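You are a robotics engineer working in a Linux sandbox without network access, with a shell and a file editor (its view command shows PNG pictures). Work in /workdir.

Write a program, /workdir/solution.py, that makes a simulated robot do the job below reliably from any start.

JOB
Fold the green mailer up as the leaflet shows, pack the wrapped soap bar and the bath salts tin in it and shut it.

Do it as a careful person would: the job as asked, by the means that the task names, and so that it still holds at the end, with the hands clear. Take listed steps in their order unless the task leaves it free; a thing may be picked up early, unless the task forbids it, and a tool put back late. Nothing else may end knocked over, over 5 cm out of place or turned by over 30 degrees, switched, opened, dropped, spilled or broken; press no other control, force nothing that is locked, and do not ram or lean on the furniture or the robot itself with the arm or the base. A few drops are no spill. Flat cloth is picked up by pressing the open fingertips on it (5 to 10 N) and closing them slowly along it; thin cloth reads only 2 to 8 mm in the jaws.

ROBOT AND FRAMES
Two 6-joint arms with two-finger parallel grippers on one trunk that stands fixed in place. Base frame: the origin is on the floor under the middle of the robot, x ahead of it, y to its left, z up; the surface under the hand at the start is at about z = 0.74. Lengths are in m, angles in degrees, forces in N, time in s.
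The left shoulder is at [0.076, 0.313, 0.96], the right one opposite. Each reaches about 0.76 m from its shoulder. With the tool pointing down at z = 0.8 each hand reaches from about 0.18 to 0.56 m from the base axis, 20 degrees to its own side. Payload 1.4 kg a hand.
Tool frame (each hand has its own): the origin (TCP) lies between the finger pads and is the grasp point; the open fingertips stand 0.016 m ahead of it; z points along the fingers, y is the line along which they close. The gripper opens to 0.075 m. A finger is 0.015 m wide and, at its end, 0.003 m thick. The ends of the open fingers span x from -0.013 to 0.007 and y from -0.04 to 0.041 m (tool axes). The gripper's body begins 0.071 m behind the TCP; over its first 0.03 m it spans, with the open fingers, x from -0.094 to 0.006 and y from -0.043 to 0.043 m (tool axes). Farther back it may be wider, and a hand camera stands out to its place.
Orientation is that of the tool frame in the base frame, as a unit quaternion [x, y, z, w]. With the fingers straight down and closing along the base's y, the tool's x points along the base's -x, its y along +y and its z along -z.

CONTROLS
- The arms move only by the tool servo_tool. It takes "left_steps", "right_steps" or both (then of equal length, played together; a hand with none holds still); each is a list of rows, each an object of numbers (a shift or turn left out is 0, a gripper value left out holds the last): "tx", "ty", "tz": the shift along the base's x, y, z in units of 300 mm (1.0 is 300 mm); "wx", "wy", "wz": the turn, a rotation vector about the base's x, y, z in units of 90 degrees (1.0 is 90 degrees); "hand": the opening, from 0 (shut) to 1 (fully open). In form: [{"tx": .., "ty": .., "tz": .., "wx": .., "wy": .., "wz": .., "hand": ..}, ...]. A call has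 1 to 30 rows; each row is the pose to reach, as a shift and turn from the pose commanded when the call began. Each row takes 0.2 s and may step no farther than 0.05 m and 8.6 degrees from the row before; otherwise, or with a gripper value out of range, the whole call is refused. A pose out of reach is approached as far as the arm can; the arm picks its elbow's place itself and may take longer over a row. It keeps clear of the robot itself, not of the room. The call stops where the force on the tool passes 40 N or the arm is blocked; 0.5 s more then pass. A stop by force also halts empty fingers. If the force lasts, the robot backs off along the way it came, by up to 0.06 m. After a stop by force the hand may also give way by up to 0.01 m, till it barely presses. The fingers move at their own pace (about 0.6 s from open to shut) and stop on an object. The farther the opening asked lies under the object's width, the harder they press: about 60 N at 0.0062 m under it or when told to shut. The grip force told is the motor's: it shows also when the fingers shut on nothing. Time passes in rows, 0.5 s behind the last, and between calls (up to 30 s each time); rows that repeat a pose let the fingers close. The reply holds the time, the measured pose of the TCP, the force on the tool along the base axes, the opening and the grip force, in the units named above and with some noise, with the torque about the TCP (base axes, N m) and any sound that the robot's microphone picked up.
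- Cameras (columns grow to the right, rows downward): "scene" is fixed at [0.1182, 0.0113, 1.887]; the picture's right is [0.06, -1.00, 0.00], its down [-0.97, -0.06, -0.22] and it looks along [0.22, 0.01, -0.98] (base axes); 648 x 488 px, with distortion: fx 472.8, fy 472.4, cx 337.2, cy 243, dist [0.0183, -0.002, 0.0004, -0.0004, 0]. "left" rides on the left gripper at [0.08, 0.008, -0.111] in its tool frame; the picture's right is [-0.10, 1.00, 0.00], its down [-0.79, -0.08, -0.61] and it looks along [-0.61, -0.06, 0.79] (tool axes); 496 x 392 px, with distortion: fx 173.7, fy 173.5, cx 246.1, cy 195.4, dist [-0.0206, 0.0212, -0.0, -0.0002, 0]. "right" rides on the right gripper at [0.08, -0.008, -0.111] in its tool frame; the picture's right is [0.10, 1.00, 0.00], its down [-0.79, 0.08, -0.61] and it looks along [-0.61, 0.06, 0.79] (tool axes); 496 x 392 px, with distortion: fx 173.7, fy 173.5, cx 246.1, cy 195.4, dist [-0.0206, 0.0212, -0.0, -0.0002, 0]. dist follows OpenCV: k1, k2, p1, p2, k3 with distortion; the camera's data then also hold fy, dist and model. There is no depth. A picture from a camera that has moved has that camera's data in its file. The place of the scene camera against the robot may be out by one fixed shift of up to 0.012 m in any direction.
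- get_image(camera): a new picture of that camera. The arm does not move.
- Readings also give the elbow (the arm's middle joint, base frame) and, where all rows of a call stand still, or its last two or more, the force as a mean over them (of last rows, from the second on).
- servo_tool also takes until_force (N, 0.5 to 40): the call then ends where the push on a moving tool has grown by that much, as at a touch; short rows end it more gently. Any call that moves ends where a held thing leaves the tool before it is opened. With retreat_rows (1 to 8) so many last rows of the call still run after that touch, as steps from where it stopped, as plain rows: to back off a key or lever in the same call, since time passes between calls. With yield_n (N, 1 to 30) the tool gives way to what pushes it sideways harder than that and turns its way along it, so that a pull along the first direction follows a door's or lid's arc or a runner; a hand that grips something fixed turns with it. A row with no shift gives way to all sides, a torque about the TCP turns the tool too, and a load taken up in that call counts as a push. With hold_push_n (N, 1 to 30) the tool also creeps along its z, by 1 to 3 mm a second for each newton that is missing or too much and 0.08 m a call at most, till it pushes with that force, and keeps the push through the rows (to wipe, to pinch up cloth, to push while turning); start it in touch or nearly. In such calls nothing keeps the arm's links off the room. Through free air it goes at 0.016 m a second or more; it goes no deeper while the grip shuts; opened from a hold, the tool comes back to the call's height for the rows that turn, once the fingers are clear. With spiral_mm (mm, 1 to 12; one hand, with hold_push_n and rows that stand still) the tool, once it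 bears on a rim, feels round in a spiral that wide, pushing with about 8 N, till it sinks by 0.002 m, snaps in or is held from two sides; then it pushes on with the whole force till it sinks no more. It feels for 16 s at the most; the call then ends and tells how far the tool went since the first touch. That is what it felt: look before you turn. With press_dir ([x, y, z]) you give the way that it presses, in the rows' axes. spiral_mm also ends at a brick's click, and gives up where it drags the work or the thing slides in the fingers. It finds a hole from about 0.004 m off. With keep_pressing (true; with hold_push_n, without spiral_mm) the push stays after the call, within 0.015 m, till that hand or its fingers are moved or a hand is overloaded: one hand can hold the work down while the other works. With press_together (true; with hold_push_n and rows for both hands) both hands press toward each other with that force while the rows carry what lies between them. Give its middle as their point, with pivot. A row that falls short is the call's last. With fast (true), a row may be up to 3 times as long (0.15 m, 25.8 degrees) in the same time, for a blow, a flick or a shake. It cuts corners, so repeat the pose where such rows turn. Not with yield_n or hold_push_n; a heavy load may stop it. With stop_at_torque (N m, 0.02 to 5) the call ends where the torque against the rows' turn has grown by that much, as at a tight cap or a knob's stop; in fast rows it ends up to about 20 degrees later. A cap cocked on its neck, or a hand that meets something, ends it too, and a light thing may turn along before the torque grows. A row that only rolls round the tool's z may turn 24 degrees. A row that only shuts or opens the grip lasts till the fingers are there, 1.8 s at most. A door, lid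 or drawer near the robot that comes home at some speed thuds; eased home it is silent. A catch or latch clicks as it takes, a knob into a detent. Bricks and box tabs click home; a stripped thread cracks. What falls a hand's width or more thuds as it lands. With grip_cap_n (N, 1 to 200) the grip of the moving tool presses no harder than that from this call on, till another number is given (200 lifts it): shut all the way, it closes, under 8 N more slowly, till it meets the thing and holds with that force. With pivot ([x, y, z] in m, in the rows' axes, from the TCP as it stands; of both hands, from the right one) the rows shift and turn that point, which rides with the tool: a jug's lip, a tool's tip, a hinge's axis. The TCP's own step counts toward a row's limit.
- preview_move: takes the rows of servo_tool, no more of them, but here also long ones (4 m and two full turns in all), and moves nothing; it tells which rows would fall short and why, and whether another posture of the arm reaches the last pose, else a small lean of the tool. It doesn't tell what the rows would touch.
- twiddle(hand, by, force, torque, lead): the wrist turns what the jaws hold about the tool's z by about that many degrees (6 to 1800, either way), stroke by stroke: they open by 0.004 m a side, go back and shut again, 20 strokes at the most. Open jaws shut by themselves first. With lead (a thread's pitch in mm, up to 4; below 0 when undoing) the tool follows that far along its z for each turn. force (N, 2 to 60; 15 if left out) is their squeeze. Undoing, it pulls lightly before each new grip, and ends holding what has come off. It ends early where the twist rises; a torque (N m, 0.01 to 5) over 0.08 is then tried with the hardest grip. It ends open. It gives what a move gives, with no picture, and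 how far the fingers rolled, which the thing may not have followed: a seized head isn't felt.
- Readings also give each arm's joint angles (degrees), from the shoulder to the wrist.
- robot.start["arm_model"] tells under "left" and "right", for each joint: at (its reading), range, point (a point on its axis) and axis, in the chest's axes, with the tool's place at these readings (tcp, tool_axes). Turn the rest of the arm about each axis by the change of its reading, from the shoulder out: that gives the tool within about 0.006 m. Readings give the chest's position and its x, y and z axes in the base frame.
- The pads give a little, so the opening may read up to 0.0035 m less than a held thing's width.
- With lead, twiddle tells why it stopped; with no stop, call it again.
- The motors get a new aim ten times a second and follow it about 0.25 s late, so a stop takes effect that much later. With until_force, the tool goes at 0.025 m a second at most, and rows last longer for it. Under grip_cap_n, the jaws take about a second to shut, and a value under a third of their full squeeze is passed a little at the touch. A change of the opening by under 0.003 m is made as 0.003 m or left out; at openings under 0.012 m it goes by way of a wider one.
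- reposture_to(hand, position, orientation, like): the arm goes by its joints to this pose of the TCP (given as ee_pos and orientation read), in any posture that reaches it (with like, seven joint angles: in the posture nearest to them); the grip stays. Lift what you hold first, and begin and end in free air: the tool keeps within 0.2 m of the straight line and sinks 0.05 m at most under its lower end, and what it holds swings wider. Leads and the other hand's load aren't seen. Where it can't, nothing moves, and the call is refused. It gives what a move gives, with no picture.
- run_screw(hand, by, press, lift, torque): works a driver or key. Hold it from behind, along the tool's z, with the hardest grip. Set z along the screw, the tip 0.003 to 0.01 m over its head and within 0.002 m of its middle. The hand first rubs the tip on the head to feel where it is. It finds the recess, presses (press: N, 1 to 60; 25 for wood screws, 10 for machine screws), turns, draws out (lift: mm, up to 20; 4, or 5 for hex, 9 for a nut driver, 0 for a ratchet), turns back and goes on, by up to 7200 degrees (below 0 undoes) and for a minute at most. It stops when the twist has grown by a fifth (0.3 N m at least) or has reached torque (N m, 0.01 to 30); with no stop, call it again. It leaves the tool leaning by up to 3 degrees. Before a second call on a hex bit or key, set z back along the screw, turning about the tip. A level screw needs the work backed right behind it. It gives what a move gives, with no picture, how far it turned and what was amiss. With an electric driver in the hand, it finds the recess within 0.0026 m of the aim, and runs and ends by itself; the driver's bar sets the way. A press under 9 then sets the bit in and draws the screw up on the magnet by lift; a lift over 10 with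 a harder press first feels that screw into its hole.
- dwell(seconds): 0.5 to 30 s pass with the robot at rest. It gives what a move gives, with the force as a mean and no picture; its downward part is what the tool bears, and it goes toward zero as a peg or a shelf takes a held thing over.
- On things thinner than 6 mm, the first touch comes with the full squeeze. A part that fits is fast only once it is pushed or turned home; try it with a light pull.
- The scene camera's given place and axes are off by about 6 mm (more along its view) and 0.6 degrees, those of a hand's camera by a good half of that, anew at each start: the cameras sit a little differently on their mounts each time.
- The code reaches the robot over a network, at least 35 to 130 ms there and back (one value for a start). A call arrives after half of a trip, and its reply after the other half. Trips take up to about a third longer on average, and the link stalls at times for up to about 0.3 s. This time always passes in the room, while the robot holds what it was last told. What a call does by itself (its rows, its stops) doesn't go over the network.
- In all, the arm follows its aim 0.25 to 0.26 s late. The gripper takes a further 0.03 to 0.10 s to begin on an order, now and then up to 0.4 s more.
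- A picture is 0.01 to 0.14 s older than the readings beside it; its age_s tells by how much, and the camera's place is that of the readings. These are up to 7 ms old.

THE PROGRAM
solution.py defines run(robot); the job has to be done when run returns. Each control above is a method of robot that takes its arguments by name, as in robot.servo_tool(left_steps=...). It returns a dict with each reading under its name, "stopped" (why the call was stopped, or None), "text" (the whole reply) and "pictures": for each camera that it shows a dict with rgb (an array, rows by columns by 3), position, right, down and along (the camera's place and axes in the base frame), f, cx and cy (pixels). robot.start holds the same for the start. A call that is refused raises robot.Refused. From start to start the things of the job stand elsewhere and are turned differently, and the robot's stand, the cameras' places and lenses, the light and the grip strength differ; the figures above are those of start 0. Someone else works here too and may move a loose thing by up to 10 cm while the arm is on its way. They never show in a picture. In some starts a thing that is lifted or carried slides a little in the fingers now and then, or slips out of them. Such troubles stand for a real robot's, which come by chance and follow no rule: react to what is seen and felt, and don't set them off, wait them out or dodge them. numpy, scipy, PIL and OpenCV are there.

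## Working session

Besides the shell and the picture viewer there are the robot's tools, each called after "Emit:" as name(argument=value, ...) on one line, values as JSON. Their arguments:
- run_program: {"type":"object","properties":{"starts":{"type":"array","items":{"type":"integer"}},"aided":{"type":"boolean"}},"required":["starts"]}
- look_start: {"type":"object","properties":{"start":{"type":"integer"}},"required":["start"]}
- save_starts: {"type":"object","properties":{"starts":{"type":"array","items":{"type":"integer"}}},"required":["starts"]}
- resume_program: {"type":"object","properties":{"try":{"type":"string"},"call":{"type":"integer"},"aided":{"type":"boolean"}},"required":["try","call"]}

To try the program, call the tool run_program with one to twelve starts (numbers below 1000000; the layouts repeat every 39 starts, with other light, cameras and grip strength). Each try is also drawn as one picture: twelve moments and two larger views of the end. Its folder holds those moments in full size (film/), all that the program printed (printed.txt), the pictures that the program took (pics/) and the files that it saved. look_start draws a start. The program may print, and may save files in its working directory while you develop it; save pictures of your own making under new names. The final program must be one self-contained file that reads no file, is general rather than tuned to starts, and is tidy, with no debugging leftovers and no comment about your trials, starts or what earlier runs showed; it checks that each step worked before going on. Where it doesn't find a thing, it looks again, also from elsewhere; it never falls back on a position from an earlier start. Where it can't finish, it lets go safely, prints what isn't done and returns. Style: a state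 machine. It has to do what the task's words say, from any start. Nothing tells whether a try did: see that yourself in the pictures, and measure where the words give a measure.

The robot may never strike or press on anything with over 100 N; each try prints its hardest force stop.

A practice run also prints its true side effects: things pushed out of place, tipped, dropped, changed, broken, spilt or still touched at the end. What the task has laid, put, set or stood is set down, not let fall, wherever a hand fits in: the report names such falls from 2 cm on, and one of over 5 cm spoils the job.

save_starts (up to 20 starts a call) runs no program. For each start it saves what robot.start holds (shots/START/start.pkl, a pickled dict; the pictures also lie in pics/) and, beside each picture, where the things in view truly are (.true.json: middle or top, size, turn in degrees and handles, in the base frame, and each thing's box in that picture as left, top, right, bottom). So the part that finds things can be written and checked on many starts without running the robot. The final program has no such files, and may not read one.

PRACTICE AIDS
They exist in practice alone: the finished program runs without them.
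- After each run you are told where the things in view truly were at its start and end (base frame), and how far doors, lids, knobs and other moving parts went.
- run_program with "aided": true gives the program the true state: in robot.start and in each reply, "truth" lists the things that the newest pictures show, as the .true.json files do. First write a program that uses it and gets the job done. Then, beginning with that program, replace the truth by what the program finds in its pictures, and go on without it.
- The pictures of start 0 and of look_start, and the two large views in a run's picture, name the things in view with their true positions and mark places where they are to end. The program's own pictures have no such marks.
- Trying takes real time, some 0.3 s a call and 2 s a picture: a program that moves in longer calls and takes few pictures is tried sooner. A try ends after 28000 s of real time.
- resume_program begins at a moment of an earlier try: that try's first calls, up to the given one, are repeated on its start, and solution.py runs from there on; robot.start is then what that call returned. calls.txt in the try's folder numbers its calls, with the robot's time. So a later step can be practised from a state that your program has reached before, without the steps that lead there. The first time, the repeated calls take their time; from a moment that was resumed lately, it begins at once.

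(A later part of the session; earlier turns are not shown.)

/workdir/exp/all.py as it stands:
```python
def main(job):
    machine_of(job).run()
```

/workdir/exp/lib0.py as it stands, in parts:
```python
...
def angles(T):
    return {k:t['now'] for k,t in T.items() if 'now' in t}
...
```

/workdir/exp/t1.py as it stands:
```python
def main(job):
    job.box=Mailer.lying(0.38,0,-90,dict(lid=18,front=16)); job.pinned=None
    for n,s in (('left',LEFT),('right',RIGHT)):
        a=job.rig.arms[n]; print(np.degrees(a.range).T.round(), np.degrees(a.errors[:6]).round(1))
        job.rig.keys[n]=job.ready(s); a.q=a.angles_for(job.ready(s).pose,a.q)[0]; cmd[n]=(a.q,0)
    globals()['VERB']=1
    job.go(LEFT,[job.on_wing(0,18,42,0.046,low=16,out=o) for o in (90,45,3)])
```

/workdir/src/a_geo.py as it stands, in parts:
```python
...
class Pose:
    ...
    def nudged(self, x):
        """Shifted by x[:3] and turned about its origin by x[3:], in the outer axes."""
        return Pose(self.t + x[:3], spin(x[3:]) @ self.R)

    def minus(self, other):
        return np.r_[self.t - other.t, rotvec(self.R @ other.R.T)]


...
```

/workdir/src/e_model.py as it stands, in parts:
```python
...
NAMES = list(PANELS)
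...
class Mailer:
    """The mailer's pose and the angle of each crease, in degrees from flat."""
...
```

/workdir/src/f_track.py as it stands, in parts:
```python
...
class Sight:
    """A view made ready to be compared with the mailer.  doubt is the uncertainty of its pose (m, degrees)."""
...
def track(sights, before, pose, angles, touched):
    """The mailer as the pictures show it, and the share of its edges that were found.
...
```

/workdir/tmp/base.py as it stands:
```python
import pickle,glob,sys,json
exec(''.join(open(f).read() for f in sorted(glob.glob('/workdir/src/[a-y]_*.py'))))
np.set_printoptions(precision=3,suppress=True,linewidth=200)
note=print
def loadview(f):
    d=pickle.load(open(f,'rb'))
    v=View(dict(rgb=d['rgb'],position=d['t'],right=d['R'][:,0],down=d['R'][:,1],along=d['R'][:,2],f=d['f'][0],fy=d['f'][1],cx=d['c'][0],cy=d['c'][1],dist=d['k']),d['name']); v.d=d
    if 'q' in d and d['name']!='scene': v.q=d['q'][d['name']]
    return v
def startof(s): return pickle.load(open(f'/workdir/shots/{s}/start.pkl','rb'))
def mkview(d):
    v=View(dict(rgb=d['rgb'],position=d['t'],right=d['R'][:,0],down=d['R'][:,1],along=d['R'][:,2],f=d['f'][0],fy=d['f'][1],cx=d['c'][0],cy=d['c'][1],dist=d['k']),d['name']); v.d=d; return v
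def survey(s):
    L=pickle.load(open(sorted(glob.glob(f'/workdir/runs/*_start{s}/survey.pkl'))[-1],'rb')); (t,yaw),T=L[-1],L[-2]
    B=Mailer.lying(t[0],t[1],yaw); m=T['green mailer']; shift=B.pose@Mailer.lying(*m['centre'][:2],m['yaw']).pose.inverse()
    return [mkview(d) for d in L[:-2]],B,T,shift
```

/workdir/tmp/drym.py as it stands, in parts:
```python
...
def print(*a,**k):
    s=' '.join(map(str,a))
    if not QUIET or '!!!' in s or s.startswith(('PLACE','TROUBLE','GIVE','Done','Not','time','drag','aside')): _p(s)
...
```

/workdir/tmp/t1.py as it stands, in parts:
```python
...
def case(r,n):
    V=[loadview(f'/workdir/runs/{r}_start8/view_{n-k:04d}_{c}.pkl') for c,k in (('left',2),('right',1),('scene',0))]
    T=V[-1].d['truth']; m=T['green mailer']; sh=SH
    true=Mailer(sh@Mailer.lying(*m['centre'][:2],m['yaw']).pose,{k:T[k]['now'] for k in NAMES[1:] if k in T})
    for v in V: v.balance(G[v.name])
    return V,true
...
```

View /workdir/tmp/m.png

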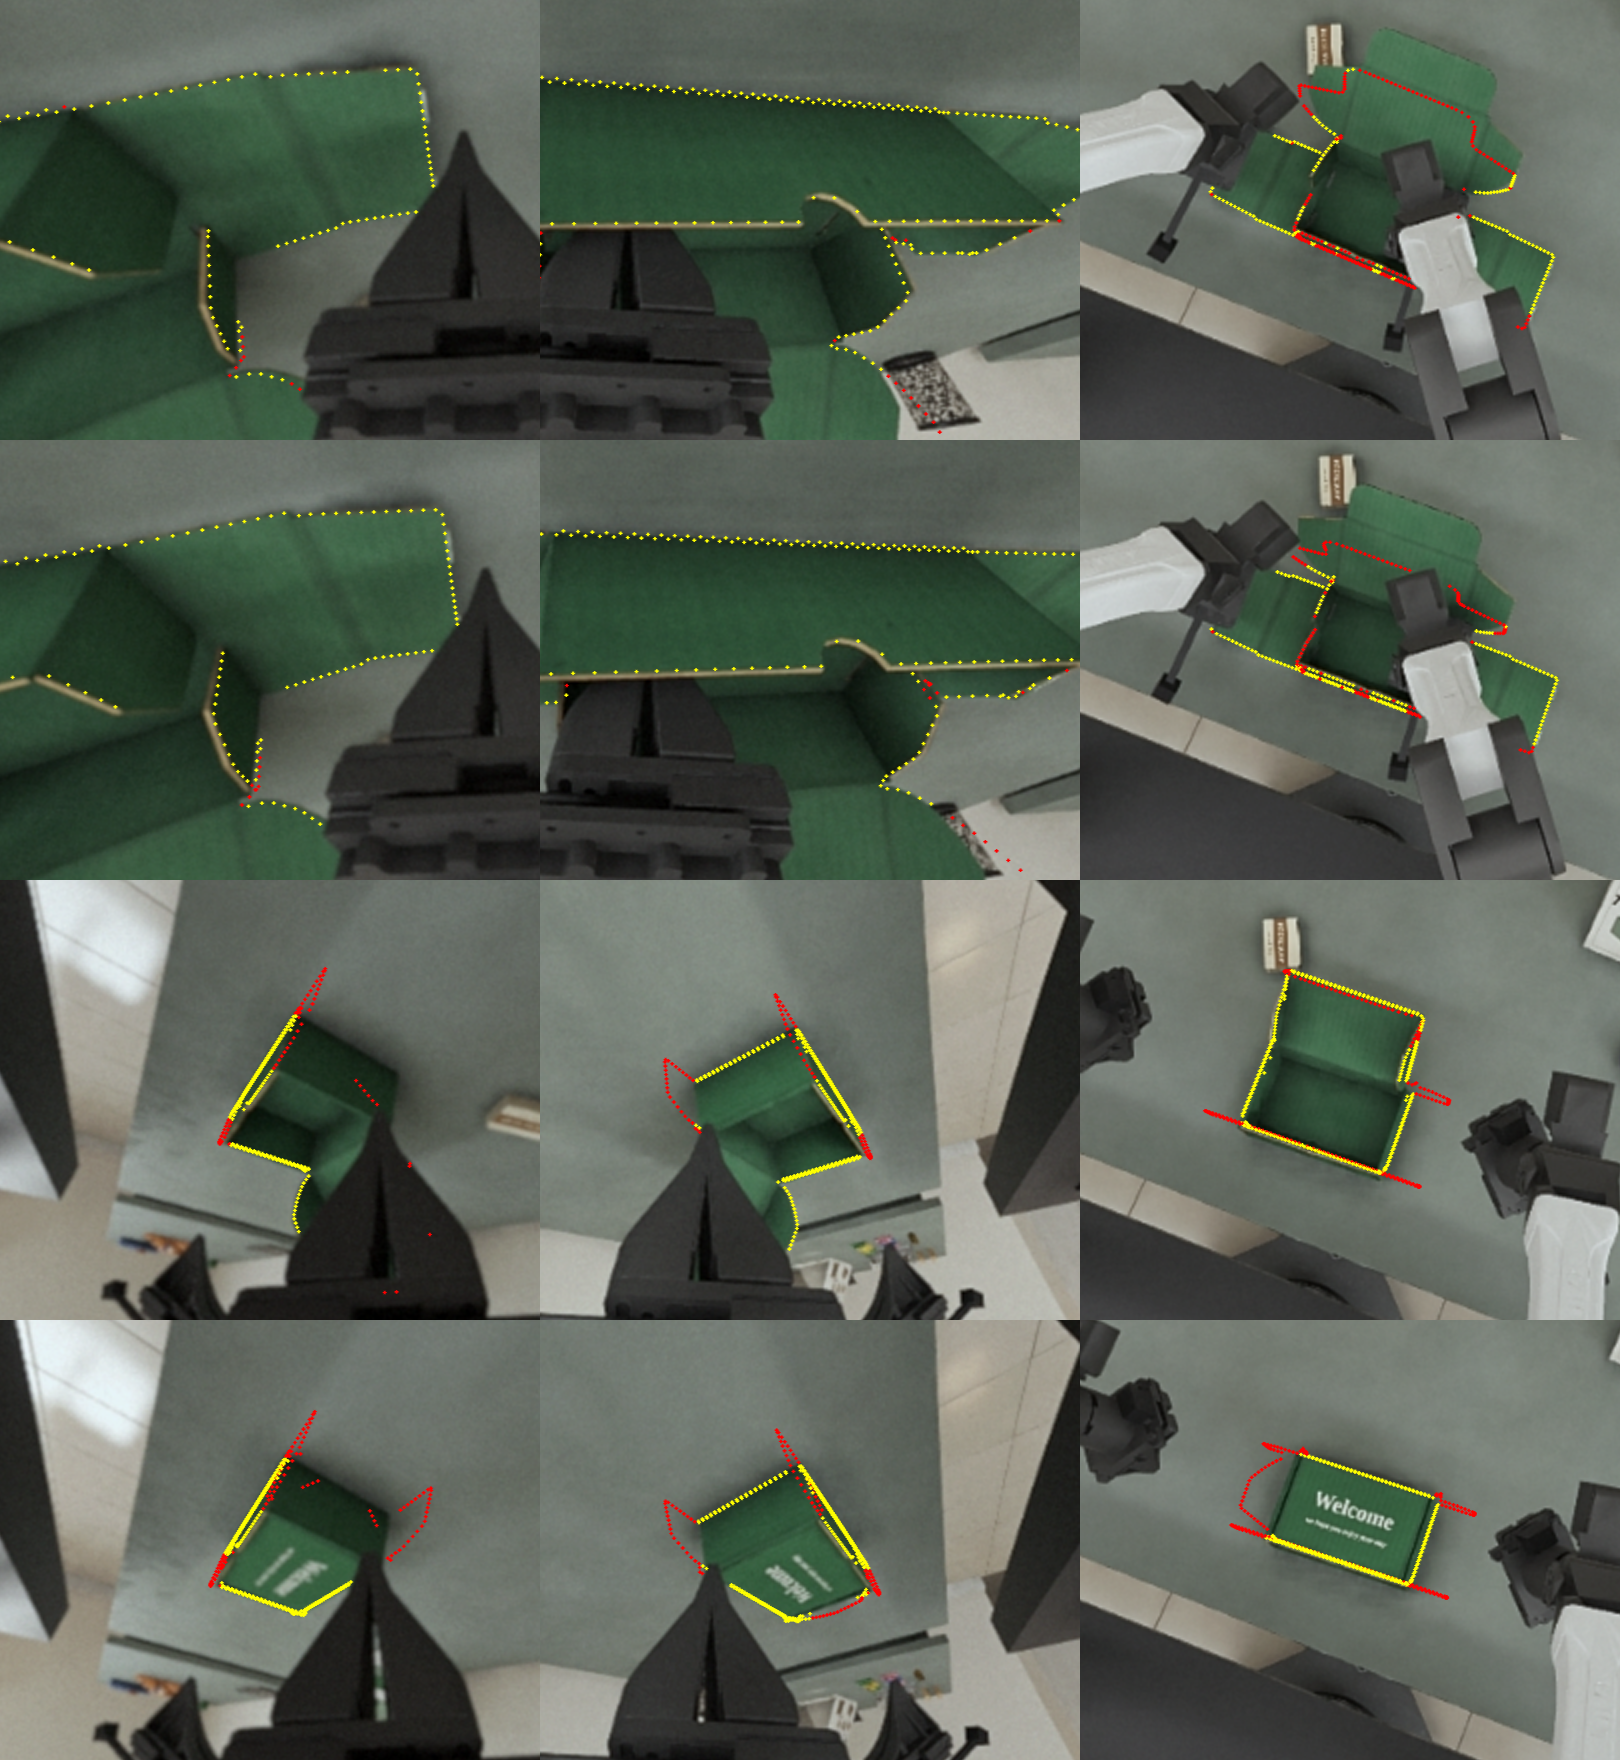

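```bash
cd /workdir && cat > tmp/t2.py <<'E'
__name__='x'; exec(open('/workdir/tmp/t1.py').read())
tr=[]
for f in sorted(glob.glob('/workdir/runs/0[5-8]*_start8/view_*_scene.pkl')):
    n=int(f[-14:-10]); d=os.path.dirname(f)
    if os.path.exists(f'{d}/view_{n-1:04d}_right.pkl') and os.path.exists(f'{d}/view_{n-2:04d}_left.pkl'): tr.append((d[-10:-7],n))
part=int(sys.argv[1]); rng=np.random.default_rng(part); res=[]
for r,n in tr[5+part::2]:
    V,true=case(r,n); T=V[-1].d['truth']; A=dict(true.angles); known=[k for k in NAMES[1:] if k in T]
    ask={}
    for k in NAMES[1:]:
        if k not in known:
            L=k[-1]
            if k.startswith('ear') and int(r)>=77 or k.startswith('ear') and A['inner'+L]+A['top'+L]>170: A[k]=90
            elif k.startswith(('outer','top')) and A['inner'+L]>80: A[k]=90
            elif k=='lid' and A['back']>50: A[k]=-30; ask[k]=(-30,25)
            elif k.startswith('wing') and int(r)>=79: A[k]=90; ask[k]=(60,60)
            elif k.startswith('wing') and A['back']>50: A[k]=5; ask[k]=(5,10)
            elif k.startswith('ear') and A['back']>50: A[k]=-20; ask[k]=(30,70)
    cand=[k for k in known if abs(A[k])>5 and not (k.startswith('ear') and A['inner'+k[-1]]>60) and not k.startswith('top') and not (A['lid']>70 and k[:4] in('wing','tuck'))]
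    B=dict(A)
    for k in rng.permutation(cand)[:2]: ask[str(k)]=(A[k]+rng.choice([-12,12]),25); B[k]=0
    pose=true.pose.nudged(np.r_[rng.normal(0,0.002,2),0,0,0,rng.normal(0,0.02)])
    tips=V[-1].d['tips']
    S=[Sight(v,(0.0015,0.08) if v.name=='scene' else (0.005,1.5)) for v in V]
    t0=time.time(); m,share=track(S,Mailer(pose,B),pose,ask,[k for k in NAMES[1:] if abs(A[k])>1 or k in ask])
    err={k:round(m.angles[k]-A[k]) for k in known if abs(m.angles[k]-A[k])>2.5}
    print(r,n,'%.1fs %.2f'%(time.time()-t0,share),np.round(m.pose.minus(true.pose)[[0,1,5]]*(1000,1000,57.3),1),' '.join(f"{k}{'*'*(k in ask)}={A[k]:.0f}{e:+d}" for k,e in err.items()),flush=True)
E
(OMP_NUM_THREADS=1 OPENBLAS_NUM_THREADS=1 python3 tmp/t2.py 0 > tmp/o0 2>&1 & OMP_NUM_THREADS=1 OPENBLAS_NUM_THREADS=1 python3 tmp/t2.py 1 > tmp/o1 2>&1; wait); sort tmp/o0 tmp/o1 | cut -c1-150
```

```text
051 96 0.5s 0.95 [-0.   1.6  0.1] 
055 70 0.6s 0.88 [-1.2  0.   0.2] 
055 76 0.7s 0.85 [-0.9  0.4  0.2] 
055 92 0.7s 0.85 [-0.2  1.5  0. ] tuck=-18+5
055 97 1.4s 0.81 [ 0.2  1.2 -0. ] lid*=88-4 wingL=-4-3
056 96 0.9s 0.94 [ 0.2  1.1 -0.3] 
057 102 1.3s 0.75 [-0.7  1.3 -0.1] earBL=-27-3
057 107 0.6s 0.91 [-0.2  1.1 -0.3] earBL=-27-3 wingL=1-3
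057 121 0.6s 0.87 [ 0.6  1.2 -0.8] back=81+3 lid=-24-3 earFL*=-10+6
058 127 1.1s 0.77 [ 1.6  1.8 -0.7] earFR*=-10+7 earBL=-26-3
058 137 2.8s 0.82 [2.  1.5 0.1] back*=81+3 earFL=-10+7 earBL=-26-4
058 145 0.9s 0.89 [ 1.9  2.4 -0.1] back=81+4 earBL=-26-5
059 157 1.8s 0.85 [-0.4  1.8 -0. ] earFL=-10-3 earBL*=-26-9
059 164 2.5s 0.83 [-0.8  1.7  0.1] earFR=81-4 earFL*=-10-3 earBL=-26-6 wingL=1-3
061 170 1.4s 0.84 [0.4 1.8 0.2] earFR=81-4 earBL=-26-3
061 176 1.5s 0.84 [ 1.6  1.6 -0.1] earFR=81-4 earBL=-26-3
061 193 2.1s 0.59 [ 0.1 -0.3  0. ] innerR*=73+26 earFR=81+6 earBL=-26-3
062 201 0.7s 0.61 [ 0.3 -0.7  0.2] innerR*=73-25 earBL=-26-3 wingL=1-3
063 205 1.1s 0.66 [1.9 0.2 0.1] back=81+3 earBR=83-3 earBL*=-26-4
066 212 1.7s 0.85 [ 2.1  0.9 -0.3] outerR=90-5 topR=76+4 innerR=104+3 earFR=90-3 earBR=90-5 earBL=-26-3
067 207 2.0s 0.66 [2.  0.4 0.1] earBL=-26-3 wingL=1-3
069 127 2.7s 0.72 [ 1.4  1.7 -0.3] earFL=-10+6
070 110 1.5s 0.88 [-0.2  0.5  0.2] 
070 114 0.8s 0.89 [ 0.8  1.  -0.7] 
070 93 1.8s 0.91 [-0.2  0.9 -0.2] earBL=-41+8
070 97 2.3s 0.90 [ 0.3  0.7 -0.6] 
072 110 1.4s 0.87 [-1.3  0.9 -0.4] back=89+3 lid=-32-3
072 114 2.6s 0.87 [-0.4  0.8 -0.3] earFR=-29+3
072 124 2.8s 0.87 [-0.5  0.9 -0.4] earFR*=-29+3
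072 135 3.0s 0.88 [ 0.   0.9 -0.6] earFR=86-3
072 98 1.4s 0.91 [ 0.   1.6 -0.6] back=89+3 lid*=-32-3 earBL*=-41+11
073 135 1.7s 0.82 [ 0.2  0.9 -0.4] earFR=82-3
073 140 1.3s 0.88 [-1.2  1.4 -0.2] 
073 158 1.1s 0.87 [-1.1  1.1 -0.3] earBR*=89+7
073 171 1.3s 0.86 [-1.   1.3  0.1] earBR*=89+4
073 178 2.9s 0.81 [-1.   1.3  0. ] earFR*=82+18 earFL=86+3
074 133 1.0s 0.83 [ 0.6  1.2 -0.3] earFR=68-3
074 138 1.7s 0.89 [-0.9  1.4 -0. ] 
074 158 1.9s 0.89 [-1.4  1.1 -0.1] earFR*=68-68
074 171 2.3s 0.88 [-0.3  1.5 -0.5] earFL=91+4
074 178 3.1s 0.86 [-0.4  1.5 -0.5] earFL*=91+4
074 184 3.0s 0.86 [-0.5  1.4 -0.5] earFL=91+4
075 213 1.1s 0.60 [-0.6  2.4 -0.8] earBR*=89+5 innerL*=74+12
077 206 1.0s 0.57 [ 0.1  2.2 -0.9] topL=43+11
078 219 2.2s 0.85 [ 2.7  2.9 -1.6] front=91-3 back=87+4
079 225 1.0s 0.77 [-0.3  0.7 -0.4] earFR=68-3
079 237 1.7s 0.77 [-0.3  0.8 -0.3] earFR=90-4 outerL*=90+4
079 243 1.4s 0.71 [ 1.3  0.9 -1. ] earFR*=90-91 topL=89+4 innerL=90+4 wingL=1+4
079 267 2.0s 0.84 [ 8.3  1.1 -0.3] back*=89+10 lid=-34-8 outerR*=90-3 topR=88-3 earFR=90-4 earBR=90+3
080 280 0.8s 0.82 [ 8.1  1.3 -0.1] back=89+7 tuck=59-5 outerR=90-3 topR=88-5 wingR*=10-7 innerL*=90+8
080 307 2.2s 0.80 [8.4 1.  0.4] back=90+4 lid=-38+5 outerR=90-4 topR=88-3 innerR*=91+9 wingR=95+9 innerL*=90+8
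081 313 1.8s 0.70 [ 6.5  2.4 -0.6] front=91-4 back=90+7 lid=-38-4 tuck*=57-5 outerR=90-3 innerL*=90+18
081 340 2.3s 0.73 [ 6.3  1.7 -1.1] front=91-5 back=90+6 lid=-40-3 outerR*=90+8 innerR*=91+7 outerL=90+3 wingL=95+4
081 344 2.0s 0.82 [9.9 2.5 0.1] front=91-5 lid=-40+9 outerR=90-4 topL=89-3 wingL*=95+7
082 350 2.3s 0.83 [9.9 1.  0.2] front=91-5 lid=-40+9 outerR=90-4 innerL*=90+6 wingL*=95+8
082 362 2.0s 0.82 [9.6 0.3 0.3] front*=91-4 lid=-40+8 outerR=90-4 topR=88-3 topL=89-3 wingL*=95+8
082 374 1.0s 0.82 [9.4 0.6 0.3] front=91-4 tuck*=54-4 outerR=90-5 innerR*=91+8 topL=89-3
082 402 2.2s 0.72 [8.  3.9 0.1] front=90-3 topL=89-4 innerL*=90+19
082 406 1.0s 0.81 [ 7.4  5.6 -0.1] front=90-6 back=91+3 innerL*=90-64
083 388 2.0s 0.87 [ 0.5  0.3 -0.2] front=91-3 outerR=90+4 innerR*=91+4 wingL*=95-9
083 406 1.5s 0.84 [0.  1.8 0.3] outerR*=90+3 topR=88-3 wingL=95+4
083 414 2.4s 0.42 [-18.5  -2.6   0.1] 
083 418 2.3s 0.44 [-16.8  -2.1  -0. ] innerL*=90+16
084 388 2.4s 0.89 [1.1 0.2 0.1] front=91-3 lid=46-4 outerR=90-3 wingR=95-5 outerL*=90+3 wingL*=95-11
084 409 1.1s 0.88 [ 0.4  0.8 -0.3] front=90-3 topR=88-3 wingR=95-4 wingL*=95+4
084 417 1.6s 0.39 [-15.6  -0.2  -0.3] lid=56-5 tuck*=54-13 outerR=90-3 wingR*=95-19
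084 421 2.1s 0.35 [-13.4  -0.   -0.2] lid*=56+26 outerR=90-4 innerL*=90+16
085 416 1.5s 0.86 [ 4.8  1.9 -0. ] front=89-3 back=91+5 lid=92-9 tuck=88+6 outerR=90-4 innerR*=91+6 outerL=90+4 innerL*=90-89
085 420 2.9s 0.85 [ 5.7  1.4 -0.4] front=89-4 back*=91+6 lid=92-8 tuck=88+6 outerR*=90+9 topR=88-3 outerL=90+4
085 424 2.7s 0.84 [ 5.8  1.7 -0.4] front=89-4 back*=91+6 lid=92-7 tuck=88+6 outerR*=90+9 outerL=90+5
```

```bash
cd /workdir && wc -l src/*.py exp/dev.py exp/ops.py exp/all.py && cat src/a_geo.py src/b_cam.py src/c_arm.py
```

```text
   119 src/a_geo.py
    62 src/b_cam.py
   114 src/c_arm.py
   135 src/d_rig.py
   137 src/e_model.py
   153 src/f_see.py
   127 src/f_table.py
   132 src/f_track.py
   103 src/g_job.py
   117 src/h_fold.py
   129 src/i_walls.py
   126 src/j_lid.py
   217 src/k_move.py
    89 src/l_plan.py
   140 src/m_machine.py
    80 exp/dev.py
    20 exp/ops.py
     2 exp/all.py
  2002 total
import itertools

import numpy as np
import cv2
from scipy.ndimage import median_filter, minimum_filter1d
from scipy.optimize import least_squares
from scipy.spatial.transform import Rotation

TABLE = 0.740                 # height of the table top
CARD = 0.002                  # thickness of the board
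SIDES = ('left', 'right')
UP = np.array([0.0, 0.0, 1.0])
DOWN = np.diag([-1.0, 1.0, -1.0])      # fingers straight down, camera toward the robot


class Trouble(Exception):
    """A step did not work."""


class Moved(Trouble):
    """A loose thing is not where it should be."""


# ---------------------------------------------------------------- geometry

def vec(*a):
    return np.array(a, float)


def mm(*a):
    return np.array(a, float) / 1000


def unit(v):
    return np.asarray(v, float) / (np.linalg.norm(v) + 1e-12)


def skew(a):
    return np.array([[0, -a[2], a[1]], [a[2], 0, -a[0]], [-a[1], a[0], 0]], float)


def spin(w):
    """Rotation matrix of a rotation vector."""
    return cv2.Rodrigues(np.asarray(w, float))[0]


def rotvec(R):
    return Rotation.from_matrix(R).as_rotvec()


def turn(axis, degrees):
    return spin(unit(axis) * np.radians(degrees))


def rx(degrees):
    return turn((1, 0, 0), degrees)


def ry(degrees):
    return turn((0, 1, 0), degrees)


def rz(degrees):
    return turn((0, 0, 1), degrees)


def wrap(degrees):
    return (degrees + 180) % 360 - 180


def heading(v):
    return np.degrees(np.arctan2(v[1], v[0]))


def aim(z, x):
    """The tool's axes with the fingers along z and the camera side toward x."""
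    z = unit(z)
    x = unit(np.asarray(x, float) - z * np.dot(x, z))
    return np.column_stack([x, np.cross(z, x), z])


class Pose:
    """A rigid transform; pose @ pose chains them, pose(points) maps points."""

    def __init__(self, t=(0, 0, 0), R=None):
        self.t = np.array(t, float)
        self.R = np.eye(3) if R is None else R

    def __matmul__(self, other):
        return Pose(self.R @ other.t + self.t, self.R @ other.R)

    def __call__(self, points):
        return points @ self.R.T + self.t

    def inverse(self):
        return Pose(-self.R.T @ self.t, self.R.T)

    def nudged(self, x):
        """Shifted by x[:3] and turned about its origin by x[3:], in the outer axes."""
        return Pose(self.t + x[:3], spin(x[3:]) @ self.R)

    def minus(self, other):
        return np.r_[self.t - other.t, rotvec(self.R @ other.R.T)]


def gap(a, b):
    """How far apart two poses are; a degree counts as 3 mm."""
    step = a.minus(b)
    return np.hypot(np.linalg.norm(step[:3]), 0.17 * np.linalg.norm(step[3:]))


def sin(degrees):
    return np.sin(np.radians(degrees))


def cos(degrees):
    return np.cos(np.radians(degrees))


# ---------------------------------------------------------------- pictures

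TABLE_COLOUR = vec(122, 130, 121)       # every camera is balanced to show the table like this


def greenness(colour):
    return (colour[..., 1] - (colour[..., 0] + colour[..., 2]) / 2) / (colour.sum(-1) + 30)


def warmth(colour):
    return (colour[..., 0] - colour[..., 2]) / (colour.sum(-1) + 30)


class View:
    """A picture with its lens and its camera's pose."""

    def __init__(self, picture, name, gains=1.0):
        self.name = name
        self.rgb = picture['rgb']
        self.h, self.w = self.rgb.shape[:2]
        axes = np.column_stack([picture['right'], picture['down'], picture['along']])
        self.told = Pose(picture['position'], Rotation.from_matrix(axes).as_matrix())
        self.pose = self.told
        self.f = vec(picture['f'], picture.get('fy', picture['f']))
        self.c = vec(picture['cx'], picture['cy'])
        self.k = np.array(picture.get('dist', np.zeros(5)), float)
        self.balance(gains)

    def balance(self, gains):
        self.colour = (self.rgb * gains).astype(np.float32)
        self.soft = cv2.GaussianBlur(self.colour, (0, 0), 0.7)
        self.green = greenness(self.soft)

    def lens(self, P):
        z = np.maximum(P[..., 2], 1e-3)
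        x, y = np.clip(P[..., 0] / z, -2.2, 2.2), np.clip(P[..., 1] / z, -2.2, 2.2)
        r2, k = x * x + y * y, self.k
        g = 1 + r2 * (k[0] + r2 * (k[1] + r2 * k[4]))
        u = x * g + 2 * k[2] * x * y + k[3] * (r2 + 2 * x * x)
        v = y * g + k[2] * (r2 + 2 * y * y) + 2 * k[3] * x * y
        return np.stack([u, v], -1) * self.f + self.c

    def project(self, points, pose=None):
        pose = pose or self.pose
        return self.lens((points - pose.t) @ pose.R)

    def inside(self, uv, border=0):
        return (uv >= border).all(-1) & (uv <= vec(self.w, self.h) - 1 - border).all(-1)

    def colours(self, grid):
        """The colours at a grid of points; black where they are out of view."""
        local = (grid - self.pose.t) @ self.pose.R
        uv = self.lens(local)
        return sample(self.soft, uv) * (self.inside(uv) & (local[..., 2] > 0.02))[..., None]


def sample(image, uv):
    """The image's values at an array of places of shape (rows, columns, 2)."""
    uv = uv.astype(np.float32)
    return cv2.remap(image, uv[..., 0], uv[..., 1], cv2.INTER_LINEAR, borderMode=cv2.BORDER_REPLICATE)


# ---------------------------------------------------------------- the arms

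JOINTS = [0, 1, 3, 4, 5, 6]                       # the joints that exist, of the seven that are read
STIFFNESS = vec(80, 80, 80, 10, 10, 10)           # N m per radian
PLAY = np.radians([0.15, 0.04, 0.0, 0.05, 0.15, 0.13])
TIP = Pose(mm(0, 0, 16))                          # the end of the fingers, from the TCP
OPENING = 0.075
BODY_FRONT, BODY_TOP = 0.172, 0.852               # the robot's own platform, which the hands keep clear of
HAND_BALLS = np.array([mm(0, 0, 0, 6), mm(80, 0, -127, 24), mm(-10, 40, -90, 8), mm(-10, -40, -90, 8),
                       mm(-90, 40, -90, 8), mm(-90, -40, -90, 8), mm(-44, 0, -150, 38), mm(-44, 0, -250, 38)])
FINGERS = np.array([mm(x, side * np.interp(z, (0, 20, 40, 55), (2.5, 8, 15, 24)), -z)       # their skin, when shut
                    for z in range(0, 56, 2) for side in (-1, 1)
                    for x in np.linspace(np.interp(z, (0, 20, 40, 55), (-7, -26, -47, -72)), 6, 12)])


class Arm:
    """One arm's kinematics, and the difference between where it is read to be and where it is."""

    def __init__(self, name, start):
        model, chest = start['arm_model'][name], np.array(start['chest position'])
        self.name = name
        self.side = 1 if name == 'left' else -1
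        self.at = np.radians(model['at'])[JOINTS]
        self.range = np.radians(model['range'])[JOINTS]
        self.points = np.array(model['point'])[JOINTS] + chest
        self.axes = np.array([unit(a) for a in np.array(model['axis'])[JOINTS]])
        self.cross = [skew(a) for a in self.axes]
        self.cross2 = [K @ K for K in self.cross]
        self.tcp = Pose(np.array(model['tcp']) + chest,
                        Rotation.from_matrix(np.transpose(model['tool_axes'])).as_matrix())
        self.ordered = self.reading(start)
        self.q = self.solve(self.ordered, self.at)[0]
        self.told_mount = self.ordered.inverse() @ View(start['pictures'][name], name).told
        self.lag = np.zeros(6)
        self.errors = np.zeros(16)                # joint zeros, camera mount, sag
        self.tip_in_camera = self.told_mount.inverse() @ TIP
        self.rest = self.solve(Pose((0.33, self.side * 0.18, 0.86), DOWN), self.q)[0]

    def reading(self, reply):
        return Pose(reply[self.name + '_ee_pos'], Rotation.from_quat(reply[self.name + '_orientation']).as_matrix())

    def chain(self, q):
        """The TCP's pose, and each joint's point and axis."""
        R, t, points, axes = np.eye(3), np.zeros(3), np.zeros((6, 3)), np.zeros((6, 3))
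        sines, cosines = np.sin(q - self.at), np.cos(q - self.at)
        for i in range(6):
            points[i], axes[i] = R @ self.points[i] + t, R @ self.axes[i]
            R = R @ (np.eye(3) + sines[i] * self.cross[i] + (1 - cosines[i]) * self.cross2[i])
            t = points[i] - R @ self.points[i]
        return Pose(t, R) @ self.tcp, points, axes

    def solve(self, goal, q):
        """Joint angles near q that put the TCP at the goal, and by how far they miss it."""
        q = q.copy()
        for _ in range(50):
            pose, points, axes = self.chain(q)
            miss = np.r_[goal.t - pose.t, 0.2 * cv2.Rodrigues(goal.R @ pose.R.T)[0].ravel()]
            if np.linalg.norm(miss) < 2e-5:
                break
            J = np.vstack([np.cross(axes, pose.t - points).T, 0.2 * axes.T])
            step = np.linalg.solve(J.T @ J + 1e-6 * np.eye(6), J.T @ miss)
            q += step * min(1, 0.3 / np.abs(step).max())
            q = np.clip(q, self.range[:, 0] - 0.5, self.range[:, 1] + 0.5)
            q[2] = max(q[2], 0.0)
        return q, np.linalg.norm(miss)

    def weight(self, q):
        """The share of a full load that gravity puts on each joint."""
        pose, points, axes = self.chain(q)
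        centres = np.array([(points[1] + points[2]) / 2, (points[2] + points[3]) / 2, points[4], pose(mm(-45, 0, -100))])
        masses = vec(1.5, 1.0, 0.7, 0.6)
        torque = [axes[j] @ np.cross(masses[k:] @ (centres[k:] - points[j]), -9.8 * UP)
                  for j, k in enumerate((0, 0, 1, 2, 3, 3))]
        return np.array(torque) / vec(1, 6, 4, 1, 1, 1)

    def slack(self, q, errors):
        """True joint angles less those that are read."""
        return errors[:6] + self.weight(q) * np.r_[0, np.radians([0.15, 0.8, 0.4, 0.8]) + errors[12:], 0]

    def mount(self, errors):
        return self.told_mount.nudged(errors[6:12])

    def camera_pose(self, q, lag, errors=None):
        errors = self.errors if errors is None else errors
        return self.chain(q + self.slack(q, errors) - PLAY * lag)[0] @ self.mount(errors)

    def tip_pose(self, q=None):
        """Where the fingertips truly are."""
        return self.camera_pose(self.q if q is None else q, self.lag) @ self.tip_in_camera

    def angles_for(self, tip, q):
        """The readings at which the fingertips truly stand at this pose, and the room left to the joints' ends."""
        goal = tip @ (self.mount(self.errors) @ self.tip_in_camera).inverse()
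        true, miss = self.solve(goal, q + self.errors[:6])
        q = true - self.slack(true, self.errors)
        room = np.degrees(np.minimum(q - self.range[:, 0], self.range[:, 1] - q).min())
        room = min(room, (np.degrees(q[2]) - 10) / 2.5)                  # a straight elbow pushes badly
        balls = tip(HAND_BALLS[:, :3]) - HAND_BALLS[:, 3:]
        clear = np.maximum(balls[:, 0] - BODY_FRONT, balls[:, 2] - BODY_TOP).min()
        return q, (min(room, clear * 1000) if miss < 1e-3 else -90.0)

    def order_for(self, q, lag):
        """The order that leaves the joints at q, when each comes there in the sense of lag."""
        load = self.weight(q)
        friction = vec(0.30, 0.27, 0.0, 0.48, 0.58, 0.58) + vec(0, 0.58, 0.63, 0.25, 0.9, 0) * np.abs(load)
        droop = vec(0, 0.06, 0.04, 0.3, 1.1, 0) * load
        return q + np.radians(friction * lag - droop)

    def give(self, q, force):
        """The joint orders beyond the arm's place that make the fingertips push with this force."""
        pose, points, axes = self.chain(q)
        return np.cross(axes, pose(TIP.t) - points) @ force / STIFFNESS
```

```bash
cd /workdir && cat src/d_rig.py src/e_model.py
```

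```text
# ---------------------------------------------------------------- moving

class Key:
    """A pose of the fingertips on a path, with the opening (m) and the push (N) to have there."""

    def __init__(self, t, R, grip=None, push=(0, 0, 0), wait=0, speed=None):
        self.pose = Pose(t, R)
        self.grip, self.push, self.wait, self.speed = grip, np.array(push, float), wait, speed


class Rig:
    """Both arms, moved by the true place of their fingertips, and the cameras."""

    def __init__(self, robot):
        self.robot = robot
        self.reply = robot.start
        self.arms = {name: Arm(name, robot.start) for name in SIDES}
        self.keys = {name: self.here(name) for name in SIDES}
        self.scene_pose = View(robot.start['pictures']['scene'], 'scene').told
        self.gains = {}
        self.clicks = 0

    def tip(self, name):
        return self.arms[name].tip_pose()

    def here(self, name):
        pose = self.tip(name)
        return Key(pose.t, pose.R)

    def width(self, name):
        return self.reply[name + '_width']

    def look(self, name):
        view = View(self.robot.get_image(camera=name)['pictures'][name], name, self.gains.get(name, 1.0))
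        if name == 'scene':
            view.pose = self.scene_pose
        else:
            arm = self.arms[name]
            view.q, view.lag = arm.solve(view.told @ arm.told_mount.inverse(), arm.q)[0], arm.lag.copy()
            view.pose = arm.camera_pose(view.q, view.lag)
        return view

    def rows(self, paths, speed):
        """The paths cut into rows of 0.2 s: for each hand a list of (pose, grip, push)."""
        rows = {name: [] for name in paths}
        last = {name: self.keys[name] for name in paths}
        for i in range(max(len(path) for path in paths.values())):
            keys = {name: path[min(i, len(path) - 1)] for name, path in paths.items()}
            steps = {name: keys[name].pose.minus(last[name].pose) for name in paths}
            pace = 0.2 * min(key.speed or speed for key in keys.values())
            count = max(max(np.linalg.norm(s[:3]) / pace, np.linalg.norm(s[3:]) / min(0.12, 8 * pace))
                        for s in steps.values())
            count, wait = max(1, int(np.ceil(count))), max(key.wait for key in keys.values())
            for name, key in keys.items():
                for k in [*range(1, count + 1), *[count] * wait]:
                    share = k / count
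                    rows[name].append((last[name].pose.nudged(steps[name] * share), key.grip,
                                       last[name].push + (key.push - last[name].push) * share))
            last = keys
        return rows

    def orders(self, name, rows):
        """TCP orders for these rows, with the joints' friction and the push allowed for."""
        arm = self.arms[name]
        q, lag, orders = arm.q, arm.lag.copy(), []
        for pose, grip, push in rows:
            new, room = arm.angles_for(pose, q)
            if room < 1.5:
                raise Trouble(f'the {name} hand cannot reach {np.round(pose.t, 3)}')
            moving = np.abs(new - q) > 3e-4
            lag = np.where(moving, np.sign(new - q), lag)
            q = np.where(moving, new, q)
            orders.append((arm.chain(arm.order_for(new, lag) + arm.give(new, push))[0], grip))
        arm.lag = lag
        return orders

    def move(self, speed=0.15, settle=1, squeeze=None, **paths):
        """Takes the hands through their keys together; squeeze (N) caps their grip from now on."""
        paths = {name: path if isinstance(path, list) else [path] for name, path in paths.items()}
        rows = self.rows(paths, speed)
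        orders = {name: self.orders(name, r + r[-1:] * settle) for name, r in rows.items()}
        for name, path in paths.items():
            self.keys[name] = path[-1]
        self.send(orders, {'grip_cap_n': squeeze} if squeeze else {})

    def trim(self, name, ways=np.eye(3), tolerance=0.0015, most=0.012):
        """Orders the hand beyond its last key, along these directions, till the fingertips have got there."""
        key, extra = self.keys[name], np.zeros(3)
        for _ in range(3):
            miss = (ways @ (key.pose.t - self.tip(name).t)) @ ways
            if np.linalg.norm(miss) < tolerance:
                break
            extra += 0.8 * miss
            extra *= min(1, most / np.linalg.norm(extra))
            self.move(**{name: Key(key.pose.t + extra, key.pose.R, push=key.push)})

    def wait(self, seconds):
        self.take(self.robot.dwell(seconds=seconds))

    def send(self, orders, options):
        split = {name: [] for name in orders}
        last = {name: self.arms[name].ordered for name in orders}
        for row in zip(*orders.values()):
            steps = [pose.minus(last[name]) for name, (pose, _) in zip(orders, row)]
            count = int(max(max(np.linalg.norm(s[:3]) / 0.048, np.linalg.norm(s[3:]) / 0.145) for s in steps)) + 1
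            for name, step, (pose, grip) in zip(orders, steps, row):
                split[name] += [(last[name].nudged(step * k / count), grip) for k in range(1, count + 1)]
                last[name] = pose
        total = len(next(iter(split.values())))
        for first in range(0, total, 30):
            call = dict(options)
            for name, rows in split.items():
                arm, steps = self.arms[name], []
                for pose, grip in rows[first:first + 30]:
                    step = pose.minus(arm.ordered) / np.repeat([0.3, np.pi / 2], 3)
                    steps.append(dict(zip(('tx', 'ty', 'tz', 'wx', 'wy', 'wz'), map(float, step))))
                    if grip is not None:
                        steps[-1]['hand'] = float(np.clip(grip / OPENING, 0, 1))
                call[name + '_steps'] = steps
                arm.ordered = pose
            self.take(self.robot.servo_tool(**call))
            short = 'out of reach' in self.reply['text']
            if self.reply['stopped'] or short:
                for name in split:
                    self.arms[name].ordered = self.arms[name].reading(self.reply)
                    self.keys[name] = self.here(name)
                raise Trouble(f"a move was stopped: {self.reply['stopped'] or 'out of reach'}")

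    def take(self, reply):
        self.reply = reply
        self.clicks += reply['text'].lower().count('click')
        for arm in self.arms.values():
            arm.q = arm.solve(arm.reading(reply), np.radians(reply[arm.name + '_joint angles'])[JOINTS])[0]


# ---------------------------------------------------------------- the mailer's shape

def _panels():
    """The flat blank in mm, x to the right and y toward the lid.

    For each panel: the panel it hangs on, a point of its crease, the crease's axis, its outline.
    """
    ear = [(88.4, 58.5), (137, 58.5), (139.5, 61), (139.5, 101), (115, 114.5), (88.4, 116.5)]
    notch = [(-10.5, -117.6), (-7.4, -110.2), (0, -107.1), (7.4, -110.2), (10.5, -117.6)]
    corner = [(77.7, 227.3), (77.7, 263), (76, 271.5), (71.2, 279), (64, 283.8), (55.5, 285.5)]
    panels = {
        'base': (None, None, None, [(-90.8, -56), (90.8, -56), (90.8, 56), (-90.8, 56)]),
        'front': ('base', (0, -56), (-1, 0), [(-88.4, -56), (-88.4, -117.6), *notch, (88.4, -117.6), (88.4, -56)]),
        'back': ('base', (0, 56), (1, 0), [(-88.4, 56), (88.4, 56), (88.4, 118), (-88.4, 118)]),
        'lid': ('back', (0, 118), (1, 0), [(-82.6, 118), (82.6, 118), (82.6, 227.3), (-82.6, 227.3)]),
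        'tuck': ('lid', (0, 227.3), (1, 0), corner + [(-x, y) for x, y in corner[::-1]])}
    for side, s in (('R', 1), ('L', -1)):
        for name, parent, x, outline in (
                ('outer', 'base', 90.8, [(90.8, -56), (152.8, -56), (152.8, 56), (90.8, 56)]),
                ('top', 'outer' + side, 152.8, [(152.8, -53.6), (157.6, -53.6), (157.6, 53.6), (152.8, 53.6)]),
                ('inner', 'top' + side, 157.6, [(157.6, -53.6), (217, -50.5), (217, 50.5), (157.6, 53.6)]),
                ('earF', 'front', 88.4, [(x, -y) for x, y in ear[::-1]]),
                ('earB', 'back', 88.4, ear),
                ('wing', 'lid', 82.6, [(82.6, 122), (95, 124), (110, 134), (124, 150), (135.5, 167), (135.5, 204),
                                       (82.6, 223.5)])):
            panels[name + side] = (parent, (s * x, 0), (0, -s), [(s * a, b) for a, b in outline[::s]])
    return panels


PANELS = _panels()
NAMES = list(PANELS)
OUTLINE = {name: np.array([mm(x, y, 0) for x, y in panel[3]]) for name, panel in PANELS.items()}


def _along(outline, step):
    """Points along an outline, and its direction at each."""
    points, ways = [], []
    for a, b in zip(outline, np.roll(outline, -1, 0)):
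        count = max(1, int(np.linalg.norm(b - a) / step))
        points += [a + (b - a) * (k + 0.5) / count for k in range(count)]
        ways += [unit(b - a)] * count
    return np.array(points), np.array(ways)


_RIMS = [_along(OUTLINE[name], 0.005) for name in NAMES]
RIM, RIM_WAY = (np.vstack(part) for part in zip(*_RIMS))
RIM_PANEL = np.concatenate([np.full(len(points), i) for i, (points, _) in enumerate(_RIMS)])
FINE_OUTLINE = {name: np.array([a + (b - a) * k / 4 for a, b in zip(Q, np.roll(Q, -1, 0)) for k in range(4)])
                for name, Q in OUTLINE.items()}


def _flat_map():
    numbers = np.full((640, 640), -1, np.int16)
    for i, name in enumerate(NAMES):
        cv2.fillPoly(numbers, [np.round((OUTLINE[name][:, :2] * 1000 + 320) * 16).astype(np.int32)], i, shift=4)
    return numbers


def panel_at(points, numbers=_flat_map()):
    """The number of the panel at each of these points of the flat blank, or -1."""
    cells = np.clip(points[..., :2] * 1000 + 320.5, 0, 639).astype(int)
    return numbers[cells[..., 1], cells[..., 0]]


def lineage(name):
    """A panel and those that it hangs on."""
    return [name] + lineage(PANELS[name][0]) if name else []


RIM_CUT = panel_at(RIM + 0.0018 * np.cross(RIM_WAY, UP)) < 0            # cut edges, as against creases
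RIM_HANGS_ON = np.array([[crease in lineage(name) for crease in NAMES] for name in NAMES])[RIM_PANEL]


class Mailer:
    """The mailer's pose and the angle of each crease, in degrees from flat."""

    def __init__(self, pose, angles=None):
        self.pose = pose
        self.angles = {name: 0.0 for name in NAMES[1:]} | (angles or {})
        self.panels = {'base': pose}
        for name, (parent, point, axis, _) in list(PANELS.items())[1:]:
            R, point = turn((*axis, 0), self.angles[name]), mm(*point, 0)
            self.panels[name] = self.panels[parent] @ Pose(point - R @ point, R)
        self.R = np.array([panel.R for panel in self.panels.values()])
        self.t = np.array([panel.t for panel in self.panels.values()])

    @staticmethod
    def lying(x, y, yaw, angles=None):
        return Mailer(Pose((x, y, TABLE + CARD / 2), rz(yaw)), angles)

    @property
    def yaw(self):
        return heading(self.pose.R[:, 0])

    def folded(self, **angles):
        return Mailer(self.pose, self.angles | angles)

    def at(self, x, y, z=0.0, panel='base'):
        """The place of a point given in mm in a panel's flat coordinates."""
        return self.panels[panel](mm(x, y, z))

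    def way(self, x, y, z=0.0, panel='base'):
        return self.panels[panel].R @ vec(x, y, z)

    def outlines(self):
        return [self.panels[name](OUTLINE[name]) for name in NAMES]

    def pierced(self, panel, points):
        """How far (mm) these points reach through a panel from its outer face."""
        local = self.panels[panel].inverse()(points)
        hull = cv2.convexHull(OUTLINE[panel][:, :2].astype(np.float32))[:, 0]
        edge, to = np.roll(hull, -1, 0) - hull, local[:, None, :2] - hull
        within = (edge[:, 0] * to[..., 1] >= edge[:, 1] * to[..., 0]).all(1)
        return 1000 * (local[within, 2].max(initial=0) + CARD / 2)

    def rim(self, chosen=slice(None)):
        """Points along all outlines, and the outlines' direction there."""
        R, t = self.R[RIM_PANEL[chosen]], self.t[RIM_PANEL[chosen]]
        return np.einsum('nij,nj->ni', R, RIM[chosen]) + t, np.einsum('nij,nj->ni', R, RIM_WAY[chosen])

    def hides(self, points, eye):
        """Which of these points a panel hides from the eye."""
        local, eye = (points - self.t[:, None]) @ self.R, (eye - self.t[:, None]) @ self.R
        beyond = local[..., 2] * np.sign(eye[..., 2]) < -0.7 * CARD
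        crossing = eye + (local - eye) * (eye[..., 2] / np.where(beyond, eye[..., 2] - local[..., 2], 1))[..., None]
        return (beyond & (panel_at(crossing) == np.arange(len(NAMES))[:, None])).any(0)

    def silhouette(self, view):
        mask = np.zeros((view.h, view.w), np.uint8)
        for name in NAMES:
            points = (view.pose.inverse() @ self.panels[name])(FINE_OUTLINE[name])
            points = points[points[:, 2] > 0.01]
            if len(points) > 2:
                cv2.fillPoly(mask, [np.round(view.lens(points) * 16).astype(np.int32)], 1, shift=4)
        return mask
```

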